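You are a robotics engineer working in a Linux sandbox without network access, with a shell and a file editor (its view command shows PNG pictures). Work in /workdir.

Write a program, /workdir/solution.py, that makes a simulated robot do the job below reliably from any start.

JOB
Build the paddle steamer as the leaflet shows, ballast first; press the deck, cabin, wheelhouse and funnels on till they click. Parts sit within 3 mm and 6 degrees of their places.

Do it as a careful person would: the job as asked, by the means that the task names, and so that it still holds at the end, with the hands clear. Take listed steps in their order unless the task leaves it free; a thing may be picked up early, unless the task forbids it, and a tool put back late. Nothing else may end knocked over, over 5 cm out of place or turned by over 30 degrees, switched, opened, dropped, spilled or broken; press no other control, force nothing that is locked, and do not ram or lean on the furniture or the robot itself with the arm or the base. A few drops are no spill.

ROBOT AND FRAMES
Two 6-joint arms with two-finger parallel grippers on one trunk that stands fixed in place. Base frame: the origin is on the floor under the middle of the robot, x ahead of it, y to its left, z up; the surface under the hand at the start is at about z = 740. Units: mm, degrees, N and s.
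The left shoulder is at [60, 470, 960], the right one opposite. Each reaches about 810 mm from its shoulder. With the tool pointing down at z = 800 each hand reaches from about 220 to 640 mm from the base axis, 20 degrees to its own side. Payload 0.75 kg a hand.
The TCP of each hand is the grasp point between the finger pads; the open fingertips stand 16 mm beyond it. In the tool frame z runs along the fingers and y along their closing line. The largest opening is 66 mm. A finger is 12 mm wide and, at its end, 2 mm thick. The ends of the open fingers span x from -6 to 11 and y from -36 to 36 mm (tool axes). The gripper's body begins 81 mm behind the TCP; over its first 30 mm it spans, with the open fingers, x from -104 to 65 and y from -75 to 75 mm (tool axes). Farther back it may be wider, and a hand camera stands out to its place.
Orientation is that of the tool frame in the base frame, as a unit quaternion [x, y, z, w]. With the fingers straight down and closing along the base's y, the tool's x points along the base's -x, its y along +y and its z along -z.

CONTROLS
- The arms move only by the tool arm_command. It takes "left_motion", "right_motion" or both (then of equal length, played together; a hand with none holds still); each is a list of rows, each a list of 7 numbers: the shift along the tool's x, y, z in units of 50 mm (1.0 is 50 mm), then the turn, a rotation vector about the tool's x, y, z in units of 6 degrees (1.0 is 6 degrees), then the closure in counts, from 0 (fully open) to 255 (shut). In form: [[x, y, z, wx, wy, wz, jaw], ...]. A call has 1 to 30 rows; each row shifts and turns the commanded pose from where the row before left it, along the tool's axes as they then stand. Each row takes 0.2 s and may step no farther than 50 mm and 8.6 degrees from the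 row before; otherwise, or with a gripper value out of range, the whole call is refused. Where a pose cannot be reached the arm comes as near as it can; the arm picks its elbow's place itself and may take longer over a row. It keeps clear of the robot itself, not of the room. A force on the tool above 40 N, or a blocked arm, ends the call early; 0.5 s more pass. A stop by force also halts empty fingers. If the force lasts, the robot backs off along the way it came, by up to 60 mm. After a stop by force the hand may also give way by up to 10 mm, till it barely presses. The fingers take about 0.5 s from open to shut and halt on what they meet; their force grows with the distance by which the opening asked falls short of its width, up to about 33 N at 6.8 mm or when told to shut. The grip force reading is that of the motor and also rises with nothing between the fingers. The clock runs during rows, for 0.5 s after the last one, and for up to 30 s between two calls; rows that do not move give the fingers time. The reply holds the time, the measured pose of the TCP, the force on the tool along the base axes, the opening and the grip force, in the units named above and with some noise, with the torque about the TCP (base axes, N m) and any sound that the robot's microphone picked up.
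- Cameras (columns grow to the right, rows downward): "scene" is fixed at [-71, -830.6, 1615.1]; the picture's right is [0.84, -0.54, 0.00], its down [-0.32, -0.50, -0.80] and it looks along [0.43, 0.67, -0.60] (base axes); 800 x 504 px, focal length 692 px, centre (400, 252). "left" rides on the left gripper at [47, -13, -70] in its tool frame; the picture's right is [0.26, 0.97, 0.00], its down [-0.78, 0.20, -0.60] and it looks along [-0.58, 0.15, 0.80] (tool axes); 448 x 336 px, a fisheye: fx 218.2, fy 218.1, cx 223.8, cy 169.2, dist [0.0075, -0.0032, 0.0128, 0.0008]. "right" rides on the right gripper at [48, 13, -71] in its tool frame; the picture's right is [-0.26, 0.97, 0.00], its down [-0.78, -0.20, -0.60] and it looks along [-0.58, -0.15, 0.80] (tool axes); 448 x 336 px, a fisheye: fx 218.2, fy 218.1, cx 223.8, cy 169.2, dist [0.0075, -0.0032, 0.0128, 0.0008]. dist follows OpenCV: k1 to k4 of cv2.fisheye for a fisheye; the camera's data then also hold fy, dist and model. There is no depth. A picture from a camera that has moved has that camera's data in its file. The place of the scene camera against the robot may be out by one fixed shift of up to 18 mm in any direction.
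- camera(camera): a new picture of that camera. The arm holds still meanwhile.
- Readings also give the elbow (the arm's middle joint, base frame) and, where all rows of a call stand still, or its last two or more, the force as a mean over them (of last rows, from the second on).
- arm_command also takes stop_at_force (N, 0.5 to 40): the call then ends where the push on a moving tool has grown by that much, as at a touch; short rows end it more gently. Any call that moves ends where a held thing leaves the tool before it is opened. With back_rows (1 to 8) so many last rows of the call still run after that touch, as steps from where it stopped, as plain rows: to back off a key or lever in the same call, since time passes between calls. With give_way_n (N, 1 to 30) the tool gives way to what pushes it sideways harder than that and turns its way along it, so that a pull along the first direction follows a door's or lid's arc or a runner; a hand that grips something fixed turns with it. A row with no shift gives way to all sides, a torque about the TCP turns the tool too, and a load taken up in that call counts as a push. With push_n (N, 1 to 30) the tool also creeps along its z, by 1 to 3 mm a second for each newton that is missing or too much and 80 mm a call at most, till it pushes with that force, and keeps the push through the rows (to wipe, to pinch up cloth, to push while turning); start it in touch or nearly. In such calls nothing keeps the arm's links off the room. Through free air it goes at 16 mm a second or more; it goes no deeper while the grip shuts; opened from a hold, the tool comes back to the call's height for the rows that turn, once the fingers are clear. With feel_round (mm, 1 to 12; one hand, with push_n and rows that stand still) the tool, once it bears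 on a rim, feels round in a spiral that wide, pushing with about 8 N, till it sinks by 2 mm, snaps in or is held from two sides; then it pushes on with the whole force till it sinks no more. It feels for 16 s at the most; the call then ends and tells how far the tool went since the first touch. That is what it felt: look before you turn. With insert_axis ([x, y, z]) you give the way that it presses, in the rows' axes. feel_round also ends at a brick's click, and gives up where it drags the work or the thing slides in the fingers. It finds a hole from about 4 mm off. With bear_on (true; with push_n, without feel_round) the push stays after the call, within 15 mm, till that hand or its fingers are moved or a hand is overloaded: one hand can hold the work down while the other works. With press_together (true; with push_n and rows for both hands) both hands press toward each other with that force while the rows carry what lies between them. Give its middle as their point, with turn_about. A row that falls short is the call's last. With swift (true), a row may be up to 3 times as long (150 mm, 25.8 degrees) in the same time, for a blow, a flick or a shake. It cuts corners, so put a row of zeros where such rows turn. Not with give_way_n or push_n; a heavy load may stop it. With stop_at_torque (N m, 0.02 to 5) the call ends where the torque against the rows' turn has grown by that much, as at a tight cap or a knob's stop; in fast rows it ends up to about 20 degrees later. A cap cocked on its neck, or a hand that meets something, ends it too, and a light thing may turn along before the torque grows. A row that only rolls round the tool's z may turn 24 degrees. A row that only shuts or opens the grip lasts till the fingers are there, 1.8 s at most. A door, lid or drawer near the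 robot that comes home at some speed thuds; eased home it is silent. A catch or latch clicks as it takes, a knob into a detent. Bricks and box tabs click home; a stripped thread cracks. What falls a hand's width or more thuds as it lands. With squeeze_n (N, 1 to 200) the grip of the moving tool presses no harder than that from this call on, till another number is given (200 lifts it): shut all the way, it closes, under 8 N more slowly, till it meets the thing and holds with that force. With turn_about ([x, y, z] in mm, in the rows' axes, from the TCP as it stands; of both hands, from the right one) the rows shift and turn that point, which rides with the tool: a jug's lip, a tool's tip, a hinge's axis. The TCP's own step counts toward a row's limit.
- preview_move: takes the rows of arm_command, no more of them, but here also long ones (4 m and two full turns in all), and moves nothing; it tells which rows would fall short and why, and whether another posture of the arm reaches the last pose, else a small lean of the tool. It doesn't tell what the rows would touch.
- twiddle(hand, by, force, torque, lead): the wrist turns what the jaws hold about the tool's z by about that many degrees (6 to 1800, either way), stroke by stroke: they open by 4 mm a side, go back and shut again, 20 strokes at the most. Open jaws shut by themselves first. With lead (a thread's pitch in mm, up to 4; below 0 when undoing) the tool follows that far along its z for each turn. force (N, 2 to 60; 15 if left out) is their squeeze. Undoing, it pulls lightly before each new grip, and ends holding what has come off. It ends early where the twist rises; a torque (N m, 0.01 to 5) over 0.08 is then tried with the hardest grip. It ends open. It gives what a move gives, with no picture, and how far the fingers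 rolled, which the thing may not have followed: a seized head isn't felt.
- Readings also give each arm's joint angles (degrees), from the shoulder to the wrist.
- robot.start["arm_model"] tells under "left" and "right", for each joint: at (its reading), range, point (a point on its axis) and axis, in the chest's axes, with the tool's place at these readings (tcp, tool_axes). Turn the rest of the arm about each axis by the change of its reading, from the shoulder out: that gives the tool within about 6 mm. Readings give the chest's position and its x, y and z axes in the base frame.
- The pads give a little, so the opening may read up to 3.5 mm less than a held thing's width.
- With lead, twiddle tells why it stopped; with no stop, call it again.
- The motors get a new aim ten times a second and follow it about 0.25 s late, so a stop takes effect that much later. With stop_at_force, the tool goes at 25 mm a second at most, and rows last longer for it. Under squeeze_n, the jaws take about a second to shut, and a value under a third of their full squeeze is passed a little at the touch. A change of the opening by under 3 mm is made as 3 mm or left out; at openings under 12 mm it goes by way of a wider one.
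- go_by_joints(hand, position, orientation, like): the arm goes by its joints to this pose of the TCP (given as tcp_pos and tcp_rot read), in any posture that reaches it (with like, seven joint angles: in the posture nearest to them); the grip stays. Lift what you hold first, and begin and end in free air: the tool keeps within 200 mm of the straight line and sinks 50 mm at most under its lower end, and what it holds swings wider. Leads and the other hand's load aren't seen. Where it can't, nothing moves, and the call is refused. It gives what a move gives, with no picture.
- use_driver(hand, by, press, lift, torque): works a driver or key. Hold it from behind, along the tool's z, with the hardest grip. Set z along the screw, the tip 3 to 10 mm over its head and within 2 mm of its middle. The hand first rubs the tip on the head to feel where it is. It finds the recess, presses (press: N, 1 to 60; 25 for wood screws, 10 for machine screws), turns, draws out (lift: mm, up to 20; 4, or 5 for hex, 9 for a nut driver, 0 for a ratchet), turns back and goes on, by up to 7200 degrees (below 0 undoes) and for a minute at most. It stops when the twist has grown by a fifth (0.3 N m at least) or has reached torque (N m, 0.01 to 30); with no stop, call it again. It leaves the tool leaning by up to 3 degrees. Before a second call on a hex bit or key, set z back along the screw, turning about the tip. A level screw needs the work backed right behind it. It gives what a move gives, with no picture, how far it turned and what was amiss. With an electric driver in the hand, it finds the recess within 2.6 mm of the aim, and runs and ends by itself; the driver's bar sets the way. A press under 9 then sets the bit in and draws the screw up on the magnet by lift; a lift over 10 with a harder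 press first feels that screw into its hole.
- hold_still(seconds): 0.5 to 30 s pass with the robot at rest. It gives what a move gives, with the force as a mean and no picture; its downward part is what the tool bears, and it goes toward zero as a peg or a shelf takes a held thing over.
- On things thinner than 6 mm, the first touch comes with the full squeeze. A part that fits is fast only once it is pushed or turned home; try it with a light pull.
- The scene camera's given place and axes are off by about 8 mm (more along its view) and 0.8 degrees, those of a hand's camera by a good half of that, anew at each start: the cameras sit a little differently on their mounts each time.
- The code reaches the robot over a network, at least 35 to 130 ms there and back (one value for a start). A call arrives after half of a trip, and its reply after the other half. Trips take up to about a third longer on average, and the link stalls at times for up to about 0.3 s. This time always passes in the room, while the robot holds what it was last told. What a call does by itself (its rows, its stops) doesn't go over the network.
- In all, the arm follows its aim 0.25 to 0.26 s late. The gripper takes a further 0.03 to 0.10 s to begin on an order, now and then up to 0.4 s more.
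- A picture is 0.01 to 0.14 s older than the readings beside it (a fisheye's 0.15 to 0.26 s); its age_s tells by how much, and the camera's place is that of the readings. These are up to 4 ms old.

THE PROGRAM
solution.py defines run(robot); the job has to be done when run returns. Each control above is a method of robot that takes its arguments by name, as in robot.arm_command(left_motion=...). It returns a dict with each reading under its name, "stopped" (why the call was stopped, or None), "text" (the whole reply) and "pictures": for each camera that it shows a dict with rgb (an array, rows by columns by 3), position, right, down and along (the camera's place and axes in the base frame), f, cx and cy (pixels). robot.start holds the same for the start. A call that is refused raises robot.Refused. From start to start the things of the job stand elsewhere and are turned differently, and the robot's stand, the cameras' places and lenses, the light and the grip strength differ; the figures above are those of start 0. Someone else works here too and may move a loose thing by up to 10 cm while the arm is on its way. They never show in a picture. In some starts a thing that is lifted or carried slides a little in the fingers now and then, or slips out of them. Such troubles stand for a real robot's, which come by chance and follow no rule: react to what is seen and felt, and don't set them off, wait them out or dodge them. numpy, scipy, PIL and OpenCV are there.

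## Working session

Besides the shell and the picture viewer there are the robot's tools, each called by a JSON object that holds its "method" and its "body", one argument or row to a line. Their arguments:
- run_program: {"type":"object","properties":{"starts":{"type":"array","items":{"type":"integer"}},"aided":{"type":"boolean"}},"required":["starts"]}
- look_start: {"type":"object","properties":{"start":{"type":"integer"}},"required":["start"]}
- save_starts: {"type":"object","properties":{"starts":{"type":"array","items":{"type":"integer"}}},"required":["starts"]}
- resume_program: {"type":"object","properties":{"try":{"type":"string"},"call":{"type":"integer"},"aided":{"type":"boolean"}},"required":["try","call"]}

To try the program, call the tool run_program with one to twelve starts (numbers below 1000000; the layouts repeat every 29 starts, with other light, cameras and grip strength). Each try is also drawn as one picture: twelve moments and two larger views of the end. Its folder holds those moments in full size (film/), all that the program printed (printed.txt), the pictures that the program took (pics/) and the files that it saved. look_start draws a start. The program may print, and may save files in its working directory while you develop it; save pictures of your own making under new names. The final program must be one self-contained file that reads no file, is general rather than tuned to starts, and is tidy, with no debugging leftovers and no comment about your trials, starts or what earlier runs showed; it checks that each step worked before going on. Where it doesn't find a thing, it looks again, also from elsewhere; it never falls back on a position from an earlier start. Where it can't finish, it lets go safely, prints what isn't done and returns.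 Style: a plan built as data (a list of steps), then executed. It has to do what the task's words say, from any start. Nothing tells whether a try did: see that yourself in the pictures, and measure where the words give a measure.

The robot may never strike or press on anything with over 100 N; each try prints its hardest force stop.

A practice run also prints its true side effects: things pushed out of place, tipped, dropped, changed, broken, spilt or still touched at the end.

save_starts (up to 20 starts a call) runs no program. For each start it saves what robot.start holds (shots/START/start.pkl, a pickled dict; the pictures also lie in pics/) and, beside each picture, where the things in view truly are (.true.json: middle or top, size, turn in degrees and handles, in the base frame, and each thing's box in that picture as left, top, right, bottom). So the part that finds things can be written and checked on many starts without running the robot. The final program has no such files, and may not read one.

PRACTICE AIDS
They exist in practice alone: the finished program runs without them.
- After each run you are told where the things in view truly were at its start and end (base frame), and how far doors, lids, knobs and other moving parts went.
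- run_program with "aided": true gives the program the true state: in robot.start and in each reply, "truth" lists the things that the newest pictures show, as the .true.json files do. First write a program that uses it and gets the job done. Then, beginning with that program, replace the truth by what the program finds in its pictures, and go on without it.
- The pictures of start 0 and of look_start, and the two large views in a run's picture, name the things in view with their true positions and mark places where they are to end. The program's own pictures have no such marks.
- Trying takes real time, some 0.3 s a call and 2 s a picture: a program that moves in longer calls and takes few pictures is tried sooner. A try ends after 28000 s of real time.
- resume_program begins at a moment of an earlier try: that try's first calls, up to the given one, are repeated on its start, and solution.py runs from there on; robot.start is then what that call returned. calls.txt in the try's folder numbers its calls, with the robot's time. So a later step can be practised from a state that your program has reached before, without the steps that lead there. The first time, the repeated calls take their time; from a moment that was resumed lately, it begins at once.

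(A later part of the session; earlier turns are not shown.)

{"method": "run_program", "body": {
  "starts": [8,14,2,16,10,3],
  "aided": true
}}

```text
start 8: the program ran to its end; ended at 1299 s after 708 calls; force stops 0; side effects: none; picture: runs/016_start8/film.png
truly, at the start (base frame, mm): toy steamer hull middle [517.0, 13.0, 760.0], turned 29.0 degrees; ballast block middle [494.0, 348.0, 758.0], turned -7.0 degrees; ballast block middle [491.0, 298.0, 756.0], turned 39.0 degrees; paddle wheel middle [543.0, 501.0, 774.0], turned -103.0 degrees; funnel top middle [563.0, -231.0, 755.0], turned -42.0 degrees; toy lifebuoy middle [500.0, -195.0, 760.0], turned -90.0 degrees; toy barrel middle [341.0, -193.0, 754.0], turned 0.0 degrees; funnel top middle [618.0, -227.0, 755.0], turned -88.0 degrees; toy lifebuoy middle [500.0, -275.0, 760.0], turned -90.0 degrees; toy barrel middle [264.0, -261.0, 754.0], turned 73.0 degrees; toy mast middle [610.0, -360.0, 796.0], turned -90.0 degrees; toy pennant middle [511.0, -423.0, 751.0], turned 176.0 degrees; steamer deck middle [726.0, 385.0, 761.0], turned -103.0 degrees; steamer cabin middle [636.0, 463.0, 770.0], turned -103.0 degrees; wheelhouse middle [610.0, 319.0, 763.0], turned 112.0 degrees; steamer funnel middle [498.0, -121.0, 750.0], turned 107.0 degrees
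truly, at the end (base frame, mm): toy steamer hull middle [283.0, -12.0, 760.0], turned -90.0 degrees; paddle wheel middle [282.0, 104.0, 770.0], turned 90.0 degrees; funnel top middle [565.0, -232.0, 755.0], turned -42.0 degrees; toy lifebuoy middle [259.0, 51.0, 783.0], turned 0.0 degrees; funnel top middle [620.0, -228.0, 755.0], turned -88.0 degrees; toy lifebuoy middle [307.0, 52.0, 783.0], turned 1.0 degrees; toy mast middle [618.0, -362.0, 796.0], turned -94.0 degrees; toy pennant middle [511.0, -423.0, 751.0], turned 176.0 degrees; steamer deck middle [283.0, -36.0, 781.0], turned -90.0 degrees; steamer cabin middle [283.0, -12.0, 800.0], turned -90.0 degrees; steamer funnel middle [283.0, 19.0, 831.0], turned 177.0 degrees; small toy parts board middle [542.0, -281.0, 751.0], turned -90.0 degrees; large toy parts board middle [629.0, 409.0, 746.0], turned -103.0 degrees; steamer leaflet middle [805.0, 0.0, 873.0], turned -90.0 degrees
aft funnel: the funnel is not where it was
mast: no mast was found
calls 708 time 1299 cpu 82

start 14: the program ran to its end; ended at 1359 s after 785 calls; force stops 0; side effects: none; picture: runs/016_start14/film.png
truly, at the start (base frame, mm): toy steamer hull middle [534.0, 1.0, 760.0], turned 2.0 degrees; ballast block middle [634.0, 287.0, 758.0], turned -18.0 degrees; ballast block middle [572.0, 288.0, 758.0], turned 74.0 degrees; paddle wheel middle [525.0, 448.0, 774.0], turned -93.0 degrees; funnel top middle [580.0, -195.0, 755.0], turned -90.0 degrees; toy lifebuoy middle [500.0, -195.0, 760.0], turned -90.0 degrees; toy barrel middle [442.0, -229.0, 762.0], turned -54.0 degrees; funnel top middle [580.0, -275.0, 755.0], turned -90.0 degrees; toy lifebuoy middle [500.0, -275.0, 760.0], turned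 -90.0 degrees; toy barrel middle [360.0, -320.0, 750.0], turned -92.0 degrees; toy mast middle [610.0, -360.0, 796.0], turned -90.0 degrees; toy pennant middle [444.0, -296.0, 759.0], turned 40.0 degrees; steamer deck middle [727.0, 365.0, 761.0], turned -93.0 degrees; steamer cabin middle [624.0, 427.0, 770.0], turned -93.0 degrees; wheelhouse middle [510.0, 236.0, 760.0], turned -1.0 degrees; steamer funnel middle [625.0, -206.0, 758.0], turned 85.0 degrees
truly, at the end (base frame, mm): toy steamer hull middle [281.0, -16.0, 760.0], turned -91.0 degrees; paddle wheel middle [282.0, 101.0, 770.0], turned -91.0 degrees; funnel top middle [580.0, -195.0, 755.0], turned -90.0 degrees; toy lifebuoy middle [307.0, 48.0, 783.0], turned 165.0 degrees; toy barrel middle [303.0, -84.0, 792.0], turned 172.0 degrees; funnel top middle [580.0, -275.0, 755.0], turned -90.0 degrees; toy lifebuoy middle [258.0, 48.0, 783.0], turned 1.0 degrees; toy mast middle [610.0, -360.0, 796.0], turned -90.0 degrees; toy pennant middle [444.0, -296.0, 759.0], turned 40.0 degrees; steamer deck middle [281.0, -40.0, 781.0], turned -91.0 degrees; steamer cabin middle [281.0, -16.0, 800.0], turned -91.0 degrees; wheelhouse middle [281.0, -44.0, 823.0], turned -91.0 degrees; steamer funnel middle [282.0, 15.0, 831.0], turned -4.0 degrees; steamer funnel middle [281.0, -12.0, 831.0], turned 155.0 degrees; small toy parts board middle [540.0, -280.0, 751.0], turned -90.0 degrees; large toy parts board middle [627.0, 372.0, 746.0], turned -93.0 degrees
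mast: no mast was found
calls 785 time 1359 cpu 84

start 2: the program ran to its end; ended at 1543 s after 815 calls; force stops 0; side effects: none; picture: runs/016_start2/film.png
truly, at the start (base frame, mm): toy steamer hull middle [509.0, -18.0, 760.0], turned -118.0 degrees; ballast block middle [523.0, 294.0, 758.0], turned -102.0 degrees; ballast block middle [524.0, 231.0, 758.0], turned -52.0 degrees; paddle wheel middle [548.0, 387.0, 774.0], turned -102.0 degrees; funnel top middle [577.0, -304.0, 755.0], turned -91.0 degrees; toy lifebuoy middle [497.0, -303.0, 760.0], turned -91.0 degrees; toy barrel middle [342.0, -481.0, 750.0], turned -94.0 degrees; funnel top middle [576.0, -384.0, 755.0], turned -91.0 degrees; toy lifebuoy middle [496.0, -383.0, 760.0], turned -91.0 degrees; toy barrel middle [349.0, -322.0, 750.0], turned 92.0 degrees; toy mast middle [605.0, -469.0, 796.0], turned -91.0 degrees; toy pennant middle [434.0, -382.0, 759.0], turned 5.0 degrees; steamer deck middle [734.0, 274.0, 761.0], turned -102.0 degrees; steamer cabin middle [642.0, 351.0, 770.0], turned -102.0 degrees; wheelhouse middle [625.0, 192.0, 763.0], turned 18.0 degrees; steamer funnel middle [647.0, -334.0, 758.0], turned -56.0 degrees
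truly, at the end (base frame, mm): toy steamer hull middle [271.0, -17.0, 760.0], turned -90.0 degrees; paddle wheel middle [272.0, 99.0, 770.0], turned 90.0 degrees; funnel top middle [272.0, -12.0, 852.0], turned -28.0 degrees; toy lifebuoy middle [247.0, 49.0, 783.0], turned -91.0 degrees; toy barrel middle [293.0, -84.0, 792.0], turned -178.0 degrees; funnel top middle [271.0, 15.0, 852.0], turned -11.0 degrees; toy lifebuoy middle [295.0, 47.0, 783.0], turned 164.0 degrees; toy barrel middle [250.0, -84.0, 792.0], turned -79.0 degrees; toy mast middle [271.0, -119.0, 826.0], turned 150.0 degrees; toy pennant middle [271.0, -107.0, 859.0], turned -90.0 degrees; steamer deck middle [271.0, -41.0, 781.0], turned -90.0 degrees; steamer cabin middle [271.0, -17.0, 800.0], turned -90.0 degrees; wheelhouse middle [271.0, -45.0, 823.0], turned -90.0 degrees; steamer funnel middle [271.0, -13.0, 831.0], turned 25.0 degrees; steamer funnel middle [271.0, 14.0, 831.0], turned -28.0 degrees; small toy parts board middle [536.0, -388.0, 751.0], turned -91.0 degrees
calls 815 time 1543 cpu 79

start 16: the program ran to its end; ended at 1357 s after 766 calls; force stops 0; side effects: none; picture: runs/016_start16/film.png
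truly, at the start (base frame, mm): toy steamer hull middle [470.0, -73.0, 760.0], turned 104.0 degrees; ballast block middle [521.0, 113.0, 750.0], turned -151.0 degrees; ballast block middle [555.0, 172.0, 758.0], turned -2.0 degrees; paddle wheel middle [527.0, 341.0, 774.0], turned -91.0 degrees; funnel top middle [573.0, -328.0, 755.0], turned -9.0 degrees; toy lifebuoy middle [500.0, -295.0, 760.0], turned -90.0 degrees; toy barrel middle [400.0, -335.0, 762.0], turned -111.0 degrees; funnel top middle [515.0, -241.0, 752.0], turned -66.0 degrees; toy lifebuoy middle [500.0, -375.0, 760.0], turned -90.0 degrees; toy barrel middle [412.0, -428.0, 762.0], turned -39.0 degrees; toy mast middle [610.0, -460.0, 796.0], turned -90.0 degrees; toy pennant middle [206.0, -289.0, 751.0], turned 13.0 degrees; steamer deck middle [730.0, 262.0, 761.0], turned -91.0 degrees; steamer cabin middle [627.0, 322.0, 770.0], turned -91.0 degrees; wheelhouse middle [638.0, 159.0, 763.0], turned 103.0 degrees; steamer funnel middle [615.0, -297.0, 758.0], turned -166.0 degrees
truly, at the end (base frame, mm): toy steamer hull middle [284.0, -23.0, 760.0], turned -91.0 degrees; paddle wheel middle [286.0, 94.0, 770.0], turned 89.0 degrees; funnel top middle [573.0, -328.0, 755.0], turned -9.0 degrees; toy lifebuoy middle [309.0, 41.0, 783.0], turned 74.0 degrees; toy barrel middle [306.0, -91.0, 792.0], turned 173.0 degrees; funnel top middle [515.0, -241.0, 752.0], turned -66.0 degrees; toy lifebuoy middle [262.0, 43.0, 783.0], turned -60.0 degrees; toy barrel middle [261.0, -90.0, 792.0], turned 50.0 degrees; toy mast middle [610.0, -460.0, 796.0], turned -90.0 degrees; toy pennant middle [206.0, -289.0, 751.0], turned 13.0 degrees; steamer deck middle [284.0, -47.0, 781.0], turned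 -91.0 degrees; steamer cabin middle [284.0, -23.0, 800.0], turned -91.0 degrees; wheelhouse middle [284.0, -51.0, 823.0], turned 89.0 degrees; steamer funnel middle [285.0, 8.0, 831.0], turned -76.0 degrees; steamer funnel middle [284.0, -19.0, 831.0], turned 152.0 degrees; small toy parts board middle [540.0, -380.0, 751.0], turned -90.0 degrees
mast: no mast was found
mast: the left camera cannot look there
mast: the left camera cannot look there
mast: the left camera cannot look there
mast: the left camera cannot look there
mast: the left camera cannot look there
mast: the left camera cannot look there
mast: the left camera cannot look there
mast: the left camera cannot look there
calls 766 time 1357 cpu 78

start 10: the program ran to its end; ended at 694 s after 369 calls; force stops 5, the hardest at 69 N; side effects: none; picture: runs/016_start10/film.png
truly, at the start (base frame, mm): toy steamer hull middle [476.0, 96.0, 760.0], turned -168.0 degrees; ballast block middle [529.0, 337.0, 758.0], turned -91.0 degrees; ballast block middle [528.0, 267.0, 758.0], turned -91.0 degrees; paddle wheel middle [535.0, 434.0, 774.0], turned -91.0 degrees; funnel top middle [611.0, -195.0, 755.0], turned 105.0 degrees; toy lifebuoy middle [500.0, -195.0, 760.0], turned -90.0 degrees; toy barrel middle [457.0, -215.0, 762.0], turned 55.0 degrees; funnel top middle [575.0, -238.0, 755.0], turned -5.0 degrees; toy lifebuoy middle [500.0, -275.0, 760.0], turned -90.0 degrees; toy barrel middle [466.0, -409.0, 762.0], turned -54.0 degrees; toy mast middle [610.0, -360.0, 796.0], turned -90.0 degrees; toy pennant middle [393.0, -324.0, 759.0], turned -25.0 degrees; steamer deck middle [739.0, 358.0, 761.0], turned -91.0 degrees; steamer cabin middle [473.0, 508.0,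 766.0], turned -169.0 degrees; wheelhouse middle [603.0, 271.0, 763.0], turned 119.0 degrees; steamer funnel middle [679.0, -208.0, 758.0], turned 72.0 degrees
truly, at the end (base frame, mm): toy steamer hull middle [276.0, 0.0, 760.0], turned -84.0 degrees; paddle wheel middle [263.0, 116.0, 770.0], turned 96.0 degrees; funnel top middle [611.0, -195.0, 755.0], turned 105.0 degrees; toy lifebuoy middle [500.0, -195.0, 760.0], turned -90.0 degrees; toy barrel middle [247.0, -249.0, 750.0], turned -129.0 degrees; funnel top middle [575.0, -238.0, 755.0], turned -5.0 degrees; toy lifebuoy middle [500.0, -275.0, 760.0], turned -90.0 degrees; toy barrel middle [466.0, -409.0, 762.0], turned -54.0 degrees; toy mast middle [610.0, -360.0, 796.0], turned -90.0 degrees; toy pennant middle [393.0, -324.0, 759.0], turned -25.0 degrees; steamer deck middle [278.0, -24.0, 781.0], turned -84.0 degrees; steamer cabin middle [473.0, 508.0, 766.0], turned -169.0 degrees; wheelhouse middle [603.0, 271.0, 763.0], turned 119.0 degrees; steamer funnel middle [679.0, -208.0, 758.0], turned 72.0 degrees; steamer funnel middle [660.0, -275.0, 771.0], turned -90.0 degrees; small toy parts board middle [540.0, -280.0, 751.0], turned -90.0 degrees
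port barrel: the port barrel does not go on
port barrel: the fingers missed the barrel
port barrel: the right arm was stopped: stopped in row 1 (right hand): the force on the tool passed its limit at 68 N (the readings are from after the stop) (hand on the robot's body); the commanded pose is now the measured one
port barrel: the fingers missed the barrel
port barrel: the right arm was stopped: stopped in row 1 (right hand): the force on the tool passed its limit at 69 N (the readings are from after the stop) (hand on the robot's body); the commanded pose is now the measured one
port barrel: the right arm was stopped: stopped in row 8 (right hand): the force on the tool passed its limit at 45 N (the readings are from after the stop) (hand on the robot's body); the commanded pose is now the measured one
port barrel: the right arm was stopped: stopped in row 7 (right hand): the force on the tool passed its limit at 50 N (the readings are from after the stop) (hand on the robot's body); the commanded pose is now the measured one
port barrel: the right arm was stopped: stopped in row 5 (right hand): the force on the tool passed its limit at 54 N (the readings are from after the stop) (hand on the robot's body); the commanded pose is now the measured one
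calls 369 time 694 cpu 53

start 3: the program ran to its end; ended at 1320 s after 761 calls; force stops 0; side effects: none; picture: runs/016_start3/film.png
truly, at the start (base frame, mm): toy steamer hull middle [490.0, 67.0, 760.0], turned -148.0 degrees; ballast block middle [460.0, 494.0, 750.0], turned -99.0 degrees; ballast block middle [521.0, 324.0, 758.0], turned 86.0 degrees; paddle wheel middle [543.0, 446.0, 774.0], turned -90.0 degrees; funnel top middle [561.0, -211.0, 755.0], turned 116.0 degrees; toy lifebuoy middle [500.0, -195.0, 760.0], turned -90.0 degrees; toy barrel middle [427.0, -366.0, 762.0], turned 57.0 degrees; funnel top middle [624.0, -203.0, 755.0], turned 151.0 degrees; toy lifebuoy middle [500.0, -275.0, 760.0], turned -90.0 degrees; toy barrel middle [355.0, -392.0, 750.0], turned -83.0 degrees; toy mast middle [610.0, -360.0, 796.0], turned -90.0 degrees; toy pennant middle [363.0, -273.0, 744.0], turned 82.0 degrees; steamer deck middle [749.0, 373.0, 761.0], turned -90.0 degrees; steamer cabin middle [643.0, 430.0, 770.0], turned -90.0 degrees; wheelhouse middle [612.0, 288.0, 763.0], turned 25.0 degrees; steamer funnel middle [663.0, -234.0, 758.0], turned -112.0 degrees
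truly, at the end (base frame, mm): toy steamer hull middle [277.0, -5.0, 760.0], turned -92.0 degrees; paddle wheel middle [282.0, 112.0, 770.0], turned -92.0 degrees; funnel top middle [561.0, -211.0, 755.0], turned 116.0 degrees; toy lifebuoy middle [304.0, 58.0, 783.0], turned 179.0 degrees; toy barrel middle [296.0, -73.0, 792.0], turned -96.0 degrees; funnel top middle [624.0, -203.0, 755.0], turned 151.0 degrees; toy lifebuoy middle [256.0, 62.0, 783.0], turned 43.0 degrees; toy barrel middle [253.0, -72.0, 792.0], turned -22.0 degrees; toy mast middle [610.0, -360.0, 796.0], turned -90.0 degrees; toy pennant middle [363.0, -273.0, 744.0], turned 82.0 degrees; steamer deck middle [276.0, -29.0, 781.0], turned -93.0 degrees; steamer cabin middle [277.0, -5.0, 800.0], turned -93.0 degrees; wheelhouse middle [276.0, -33.0, 823.0], turned -93.0 degrees; steamer funnel middle [279.0, 26.0, 831.0], turned -175.0 degrees; steamer funnel middle [277.0, -1.0, 831.0], turned 12.0 degrees; small toy parts board middle [540.0, -280.0, 751.0], turned -90.0 degrees
fore ballast: the fore ballast does not go on
mast: no mast was found
calls 761 time 1319 cpu 74
```

```bash
cd /workdir; ls; wc -l src/*.py dev/hook.py build.py; cat build.py; cat dev/hook.py
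```

```text
allt.pkl
build.py
dev
mont.py
pics
runs
shots
solution.py
src
start0
tab.py
v
    89 src/a_geom.py
   109 src/b_shape.py
   145 src/c_parts.py
   245 src/d_view.py
    69 src/e_fit.py
    58 src/f_search.py
   200 src/g_arm.py
   114 src/h_room.py
   136 src/j_scan.py
    75 src/k_ways.py
   164 src/l_survey.py
   170 src/m_grips.py
    46 src/n_plan.py
   234 src/o_build.py
    55 dev/hook.py
     4 build.py
  1913 total
import glob,sys
src='\n\n'.join(open(f).read().strip('\n')+'\n' for f in sorted(glob.glob('/workdir/src/[a-z]_*.py')))
for extra in sys.argv[1:]: src+='\n\n'+open(f'/workdir/dev/{extra}.py').read()
open('/workdir/solution.py','w').write(src)
import pickle as _pk, os as _os, time as _time
np.set_printoptions(suppress=True, precision=2, linewidth=200)
def _dump(o):
    if isinstance(o, Kind): return ('K', o.name)
    if isinstance(o, _Proxy): return ('R',)
    if isinstance(o, (Builder, Room, Arm, Thing, Pinch)):
        if id(o) in _seen: return ('ref', id(o))
        _seen.add(id(o)); return ('O', type(o).__name__, id(o), {k: _dump(v) for k, v in vars(o).items() if k not in ('views', 'sounds')})
    if isinstance(o, list): return ('L', [_dump(x) for x in o])
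    if isinstance(o, dict): return ('D', {k: _dump(v) for k, v in o.items()})
    return ('V', o)
def _load(d, robot, memo):
    if d[0] == 'K': return KINDS[d[1]]
    if d[0] == 'R': return robot
    if d[0] == 'ref': return memo[d[1]]
    if d[0] == 'O':
        o = memo[d[2]] = object.__new__(globals()[d[1]]); o.sounds = ''
        for k, v in d[3].items(): setattr(o, k, _load(v, robot, memo))
        return o
    if d[0] == 'L': return [_load(x, robot, memo) for x in d[1]]
    if d[0] == 'D': return {k: _load(v, robot, memo) for k, v in d[1].items()}
    return d[1]
class _Proxy:
    def __init__(s, robot): s.robot, s.start, s.Refused, s.n, s.t, s.last = robot, robot.start, robot.Refused, 0, robot.start['time'], robot.start; s.mark, s.step = 10**6, None
    def __getattr__(s, name):
        def call(**k):
            if s.n - getattr(s, 'mark') > 170: raise _Stop
            s.n += 1; r = getattr(s.robot, name)(**k); s.t = r.get('time', s.t); s.last = r
            with open('log.pk', 'ab') as f: _pk.dump(('call', s.n, name, k, {a: b for a, b in r.items() if a != 'pictures'}), f)
            heard = [l for l in r['text'].split('\n') if any(w in l.lower() for w in ('heard', 'sound', 'click', 'thud', 'microphone'))]
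            if heard or r.get('stopped'): trace('  !', f"{r.get('stopped') or ''} {heard}"[:200])
            return r
        return call
def trace(tag, name, views=(), things=(), **k):
    f = lambda v: f'{v:.2f}' if isinstance(v, float) else ' '.join(f'{x:.1f}' if len(v) > 2 else f'{x:.2f}' for x in v) if isinstance(v, (np.ndarray, list)) else str(v)
    with open('trace.txt', 'a') as o: o.write(f'{_R.n} {_R.t:.0f}s {tag} {name} ' + ' '.join(f'{a}[{f(v)}]' for a, v in k.items()) + '\n')
    with open('log.pk', 'ab') as o:
        _pk.dump(('trace', _R.n, tag, name, [dict(pic=dict(rgb=v.raw, f=v.focal[0], fy=v.focal[1], cx=v.centre[0], cy=v.centre[1], dist=v.fisheye), gains=v.arm.gains, frame=v.frame, tool=v.fingers[0][1], gap=v.gap, arm=v.arm.name) for v in views], list(things), k), o)
def checkpoint(builder, step):
    global _seen; _seen = set()
    if _R.step != step.name: _R.mark, _R.step = _R.n, step.name
    _pk.dump((_dump(builder), step.name), open(f'cp{_R.n}.pk', 'wb')); trace('==', step.name, cpu=_time.process_time() - _T0)
    if _os.path.exists('/workdir/stop.txt') and (step.name in open('/workdir/stop.txt').read().split('\n') or 'now' in open('/workdir/stop.txt').read()): raise _Stop
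class _Stop(Exception): pass
_run, _survey, _Builder, _carry = run, survey, Builder, Builder.carry_out
def run(robot):
    global _R, survey, Builder, _T0
    _R = _Proxy(robot); _T0 = _time.process_time()
    if robot.start['time'] > 5:
        path = open('/workdir/resume.txt').read().strip(); state, name = _pk.load(open(path, 'rb')); _R.n = int(path.split('cp')[-1][:-3])
        b = _load(state, _R, {}); survey = lambda *a: None; _Builder.__init__ = lambda s, r: vars(s).update(vars(b))
        _Builder.carry_out = lambda s, step: step.name in s.fitted or _carry(s, step)
    try: _run(_R)
    except _Stop: pass
    print(f'calls {_R.n} time {_R.t:.0f} cpu {_time.process_time() - _T0:.0f}')
```

```bash
cd /workdir; cat src/o_build.py
```

```text
# ---------------------------------------------------------------- handling the parts

FIRM = doubt([0.6, 0.3, 0.6], [0.7, 1.2, 0.7])      # of a part's pose in the fingers
SLIPPED = doubt([4, 0.5, 4], [2.5, 9, 2.5])
FIRST = 3                                           # a score that makes a part the first of its kind to be taken
STRUCTURE = ("hull", "wheel", "deck", "cabin")      # the parts that show best where the boat is


class Builder:
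    def __init__(self, robot):
        self.room, self.arms = Room(), [Arm(robot, name) for name in ("left", "right")]
        self.fitted = {}        # the part of each step that is done

    def only(self, arm):
        """Gets the other arm out of the way."""
        park(self.room, self.arms[arm is self.arms[0]])
        return arm

    def watch(self, point, distance, count):
        arm = self.only(min(self.arms, key=lambda arm: np.linalg.norm(point - arm.shoulder) + 60 * arm.parked))
        views = []
        for _ in range(count):
            views.append(look(self.room, arm, point, distance, views))
        return views

    def find(self, kind):
        """A loose part of that kind, just seen from close by."""
        room, spots = self.room, [spot for arm in self.arms for spot in table_spots(arm)] * 2
        for _ in range(len(spots) + 8):
            if room.lying(kind):
                thing = room.lying(kind)[0]
                point = thing.middle
                views = self.watch(point, 120 + 0.5 * kind.shape.radius, 2)
                review(room, views, thing)
                trace("find", kind.name, views, [(t.kind.name, t.frame, t.score) for t in room.loose], score=[round(t.score, 2) for t in room.lying(kind)])  # DEV
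                for thing in room.lying(kind):
                    if np.linalg.norm(thing.middle - point) < 45:
                        if thing.score > kind.least:
                            return thing
                        room.loose.remove(thing)
                spots = [point, *sorted(spots, key=lambda spot: np.linalg.norm(spot - point))]
            elif spots:
                views = self.watch(spots.pop(0), 235, 1)
                review(room, views)
                trace("seek", kind.name, views, [(t.kind.name, t.frame, t.score) for t in room.loose])  # DEV
        raise Mishap(f"no {kind.name} was found")

    def pick(self, route):
        room, thing = self.room, route.thing
        arm, thing.frame, grip, pinch = route.best_grip()
        kind, tool = thing.kind, thing.frame @ grip
        openings = np.minimum(pinch.width + np.array([22, 16, 10]), WIDEST)
        tools = np.array([tool] * len(openings))
        spare = np.minimum(clearance(tools, openings, room.obstacles(thing), 4), 2 * room.headroom(gripper_corners(tools, openings)))
        self.only(arm).set_opening(openings[spare.argmax()], at_once=False)
        travel(room, arm, tool @ pose(-Z * self.way_out(thing, tool)))

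        view = arm.snap()
        seen = weigh(room, [view], kind, thing.frame, thing.covariance + doubt([2, 2, 0.6], 0.7), but=thing)
        trace("last", kind.name, [view], [(kind.name, seen.frame, seen.score)], score=seen.score, moved=difference(seen.frame, thing.frame), cost=route.cost, tilt=angle_between(tool[:3, 2], -Z))  # DEV
        if seen.score < kind.least - 0.35:
            raise Mishap(f"the {kind.name} is not where it was")
        thing.frame, tool = seen.frame, seen.frame @ grip
        arm.slide(tool)
        arm.settle(tool, PAD, 0.8, 1)
        before = arm.tool  # DEV
        arm.set_opening(0)
        trace("grip", kind.name, gap=arm.gap, width=pinch.width, miss=difference(inverse(tool) @ before, pose()), shut=difference(inverse(before) @ arm.tool, pose()))  # DEV
        if not -5 < arm.gap - pinch.width < 3:
            self.back_off(arm, thing, openings[spare.argmax()])
            raise Mishap(f"the fingers missed the {kind.name}")
        held = inverse(arm.tool) @ thing.frame
        centre = pose(apply(held, pinch.centre))
        axis = held[:3, :3] @ pinch.axis
        arm.grip = shifted(centre @ pose(rotation=swing(axis, Y * np.sign(axis[1]))) @ inverse(centre) @ held, -Y * centre[1, 3])
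        arm.load, arm.pinch = thing, pinch
        room.loose.remove(thing)
        room.held.append(thing)
        arm.slide(raised(arm, arm.tool, arm.tool[2, 3] + 30))
        return arm

    @staticmethod
    def way_out(thing, tool):
        """How far the tool has to draw back for its fingertips to be clear of a part between them."""
        points = apply(inverse(tool), thing.skin)
        return max(25, PAD[2] + 12 - points[np.linalg.norm(points[:, :2], axis=1) < 25, 2].min(initial=0))

    def back_off(self, arm, thing, opening):
        arm.set_opening(opening)
        arm.slide(arm.tool @ pose(-Z * self.way_out(thing, arm.tool)))

    def release(self, arm, among):
        thing, arm.load = arm.load, None
        self.room.held.remove(thing)
        among.append(thing)
        self.back_off(arm, thing, arm.pinch.width + 8)
        return thing

    def regard(self, arm, view):
        """Finds how the part sits in the fingers now, and takes note if it has slid."""
        thing, tool = arm.load, arm.tool
        guess, others = tool @ arm.grip, [other.solid for other in self.room.things if other is not thing]
        change = lever(guess[:3, 3] - apply(tool, PAD)) @ np.kron(np.eye(2), tool[:3, :3])
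        firm, loose = (fit([view], [(thing.kind.shape, pose())], guess, change @ prior @ change.T, schedule, others)
                       for prior, schedule in ((FIRM, NEAR), (SLIPPED, FAR[1:])))
        slid = loose.quality > firm.quality + 0.04
        trace("held", thing.kind.name, q=np.array([firm.quality, loose.quality]), firm=np.linalg.solve(change, difference(firm.frame, guess)), loose=np.linalg.solve(change, difference(loose.frame, guess)))  # DEV
        if slid:
            arm.grip = inverse(tool) @ loose.frame
        thing.frame = (loose if slid else firm).frame
        return inverse(tool) @ thing.frame

    def sight_boat(self, view, parent):
        """Finds where the boat stands, and returns the pose of one of its parts."""
        room, hull = self.room, self.room.boat[0]
        guess = pose([*hull.frame[:2, 3], TABLE], turn(Z * heading(hull.frame[:3, 0])))
        places = {thing: inverse(hull.frame) @ thing.frame for thing in room.boat}
        main = [thing for thing in room.boat if thing.kind.name in STRUCTURE]
        found = fit([view], [(thing.kind.shape, places[thing]) for thing in main], guess, doubt([4, 4, 1.5], [0.7, 0.7, 2]),
                    FAR[2:], [thing.solid for thing in room.things if thing not in main])
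        trace("boat", parent.kind.name, q=found.quality, length=found.length, moved=difference(found.frame, hull.frame), z=found.frame[2, 3] - TABLE)  # DEV
        for thing in room.boat:
            thing.frame = found.frame @ places[thing]
        if parent.kind.name in STRUCTURE:
            return parent.frame
        own = fit([view], [(parent.kind.shape, pose())], parent.frame, doubt([0.6, 0.6, 0.2], [1.5, 1.5, 0.1]), MEDIUM,
                  [thing.solid for thing in room.things if thing is not parent])
        trace("parent", parent.kind.name, q=own.quality, moved=difference(own.frame, parent.frame))  # DEV
        return own.frame

    def put_down(self, arm, frame):
        travel(self.room, arm, shifted(frame, 25 * Z) @ inverse(arm.grip))
        view = arm.snap()
        tool = frame @ inverse(self.regard(arm, view))
        trace("put", arm.load.kind.name, [view], [(arm.load.kind.name, arm.load.frame, 0)], tilt=angle_between(tool[:3, 2], -Z), at=frame[:3, 3])  # DEV
        arm.slide(shifted(tool, 5 * Z))
        arm.slide(shifted(tool, -1.5 * Z), 3)
        trace("down", "", miss=difference(arm.tool, tool))  # DEV
        self.release(arm, self.room.loose).score = FIRST

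    def insert(self, arm, step, twin):
        room, parent, thing = self.room, self.fitted[step.on], arm.load
        seat = parent.frame @ step.place @ twin @ inverse(arm.grip)
        foot = apply(arm.grip @ inverse(twin), (0, 0, 0))

        def aim():
            """The tool's pose at which the part is seated, by a new picture."""
            view = arm.snap()
            result = self.sight_boat(view, parent) @ step.place @ twin @ inverse(self.regard(arm, view))
            trace("aim", step.name, [view], [(t.kind.name, t.frame, 0) for t in room.held + room.boat], off=np.r_[apply(arm.tool, foot) - apply(result, foot), difference(arm.tool, result)[3:]])  # DEV
            return result

        def off():
            return apply(arm.tool, foot) - apply(seat, foot)

        travel(room, arm, shifted(seat, Z * (step.entry + 22)))
        seat, arm.sounds = aim(), ""
        for _ in range(4):
            over = shifted(seat, Z * (step.entry + 4))
            arm.slide(over, 8)
            arm.settle(over, foot)
            seat = aim()
            if np.linalg.norm(off()[:2]) > 0.5:
                arm.settle(shifted(seat, Z * (step.entry + 4)), foot)
            trace("over", "", off=off())  # DEV
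            arm.slide(shifted(seat, Z * (step.entry - 5)), 3)
            trace("in", "", off=off(), want=step.entry - 5)  # DEV
            if off()[2] < step.entry - 2.5:
                break
        else:
            raise Mishap(f"the {step.name} does not go on")
        arm.slide(shifted(seat, -2 * Z), 4)
        trace("seat", "", off=off())  # DEV
        if step.click and not arm.press():
            raise Mishap(f"the {step.name} does not click")
        self.release(arm, room.boat)
        thing.frame = parent.frame @ step.place @ twin
        view = arm.snap()
        self.sight_boat(view, parent)
        seen = weigh(room, [view], thing.kind, thing.frame, doubt([1.5, 1.5, 1], 3), but=thing)
        trace("check", step.name, [view], [(thing.kind.name, seen.frame, 0)], score=seen.score, off=difference(seen.frame, thing.frame))  # DEV
        thing.frame = thing.frame @ inverse(twin)
        return thing

    def attempt(self, step):
        """Brings the step's part to its place, or to where it can be gripped better. True once it is in place."""
        room, kind = self.room, KINDS[step.kind]
        arm = next((arm for arm in self.arms if arm.load), None)
        thing = arm.load if arm else self.find(kind)
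        goal = self.fitted[step.on].frame @ step.place if step.on else berth(room, thing)
        route = Route(room, self.arms, thing, goal, bool(step.on))
        arm = arm or self.pick(route)
        frame, final = route.best_destination(arm, arm.pinch)
        if final and step.on:
            self.fitted[step.name] = self.insert(arm, step, inverse(goal) @ frame)
        else:
            self.put_down(arm, frame)
            if final:
                self.fitted[step.name] = hull = self.find(kind)
                room.loose.remove(hull)
                room.boat.append(hull)
        return final

    def take_stock(self):
        """After a mishap: a part that has left the fingers is taken to lie below them."""
        for arm in self.arms:
            if arm.load and arm.gap < 0.4 * arm.pinch.width:
                thing, arm.load = arm.load, None
                spot = np.r_[thing.middle[:2], self.room.ground(thing.middle)]
                thing.frame, thing.score = thing.kind.resting(thing.frame[:3, :3], spot), FIRST
                self.room.held.remove(thing)
                self.room.loose.append(thing)

    def carry_out(self, step):
        for _ in range(9):
            checkpoint(self, step)  # DEV
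            try:
                if self.attempt(step):
                    return True
            except Mishap as mishap:
                print(f"{step.name}: {mishap}")
                trace("MISHAP", str(mishap))  # DEV
                self.take_stock()
        return False


def run(robot):
    builder = Builder(robot)
    survey(builder.room, builder.arms)
    for step in PLAN:
        if not builder.carry_out(step):
            break
    for arm in builder.arms:
        park(builder.room, arm)
```

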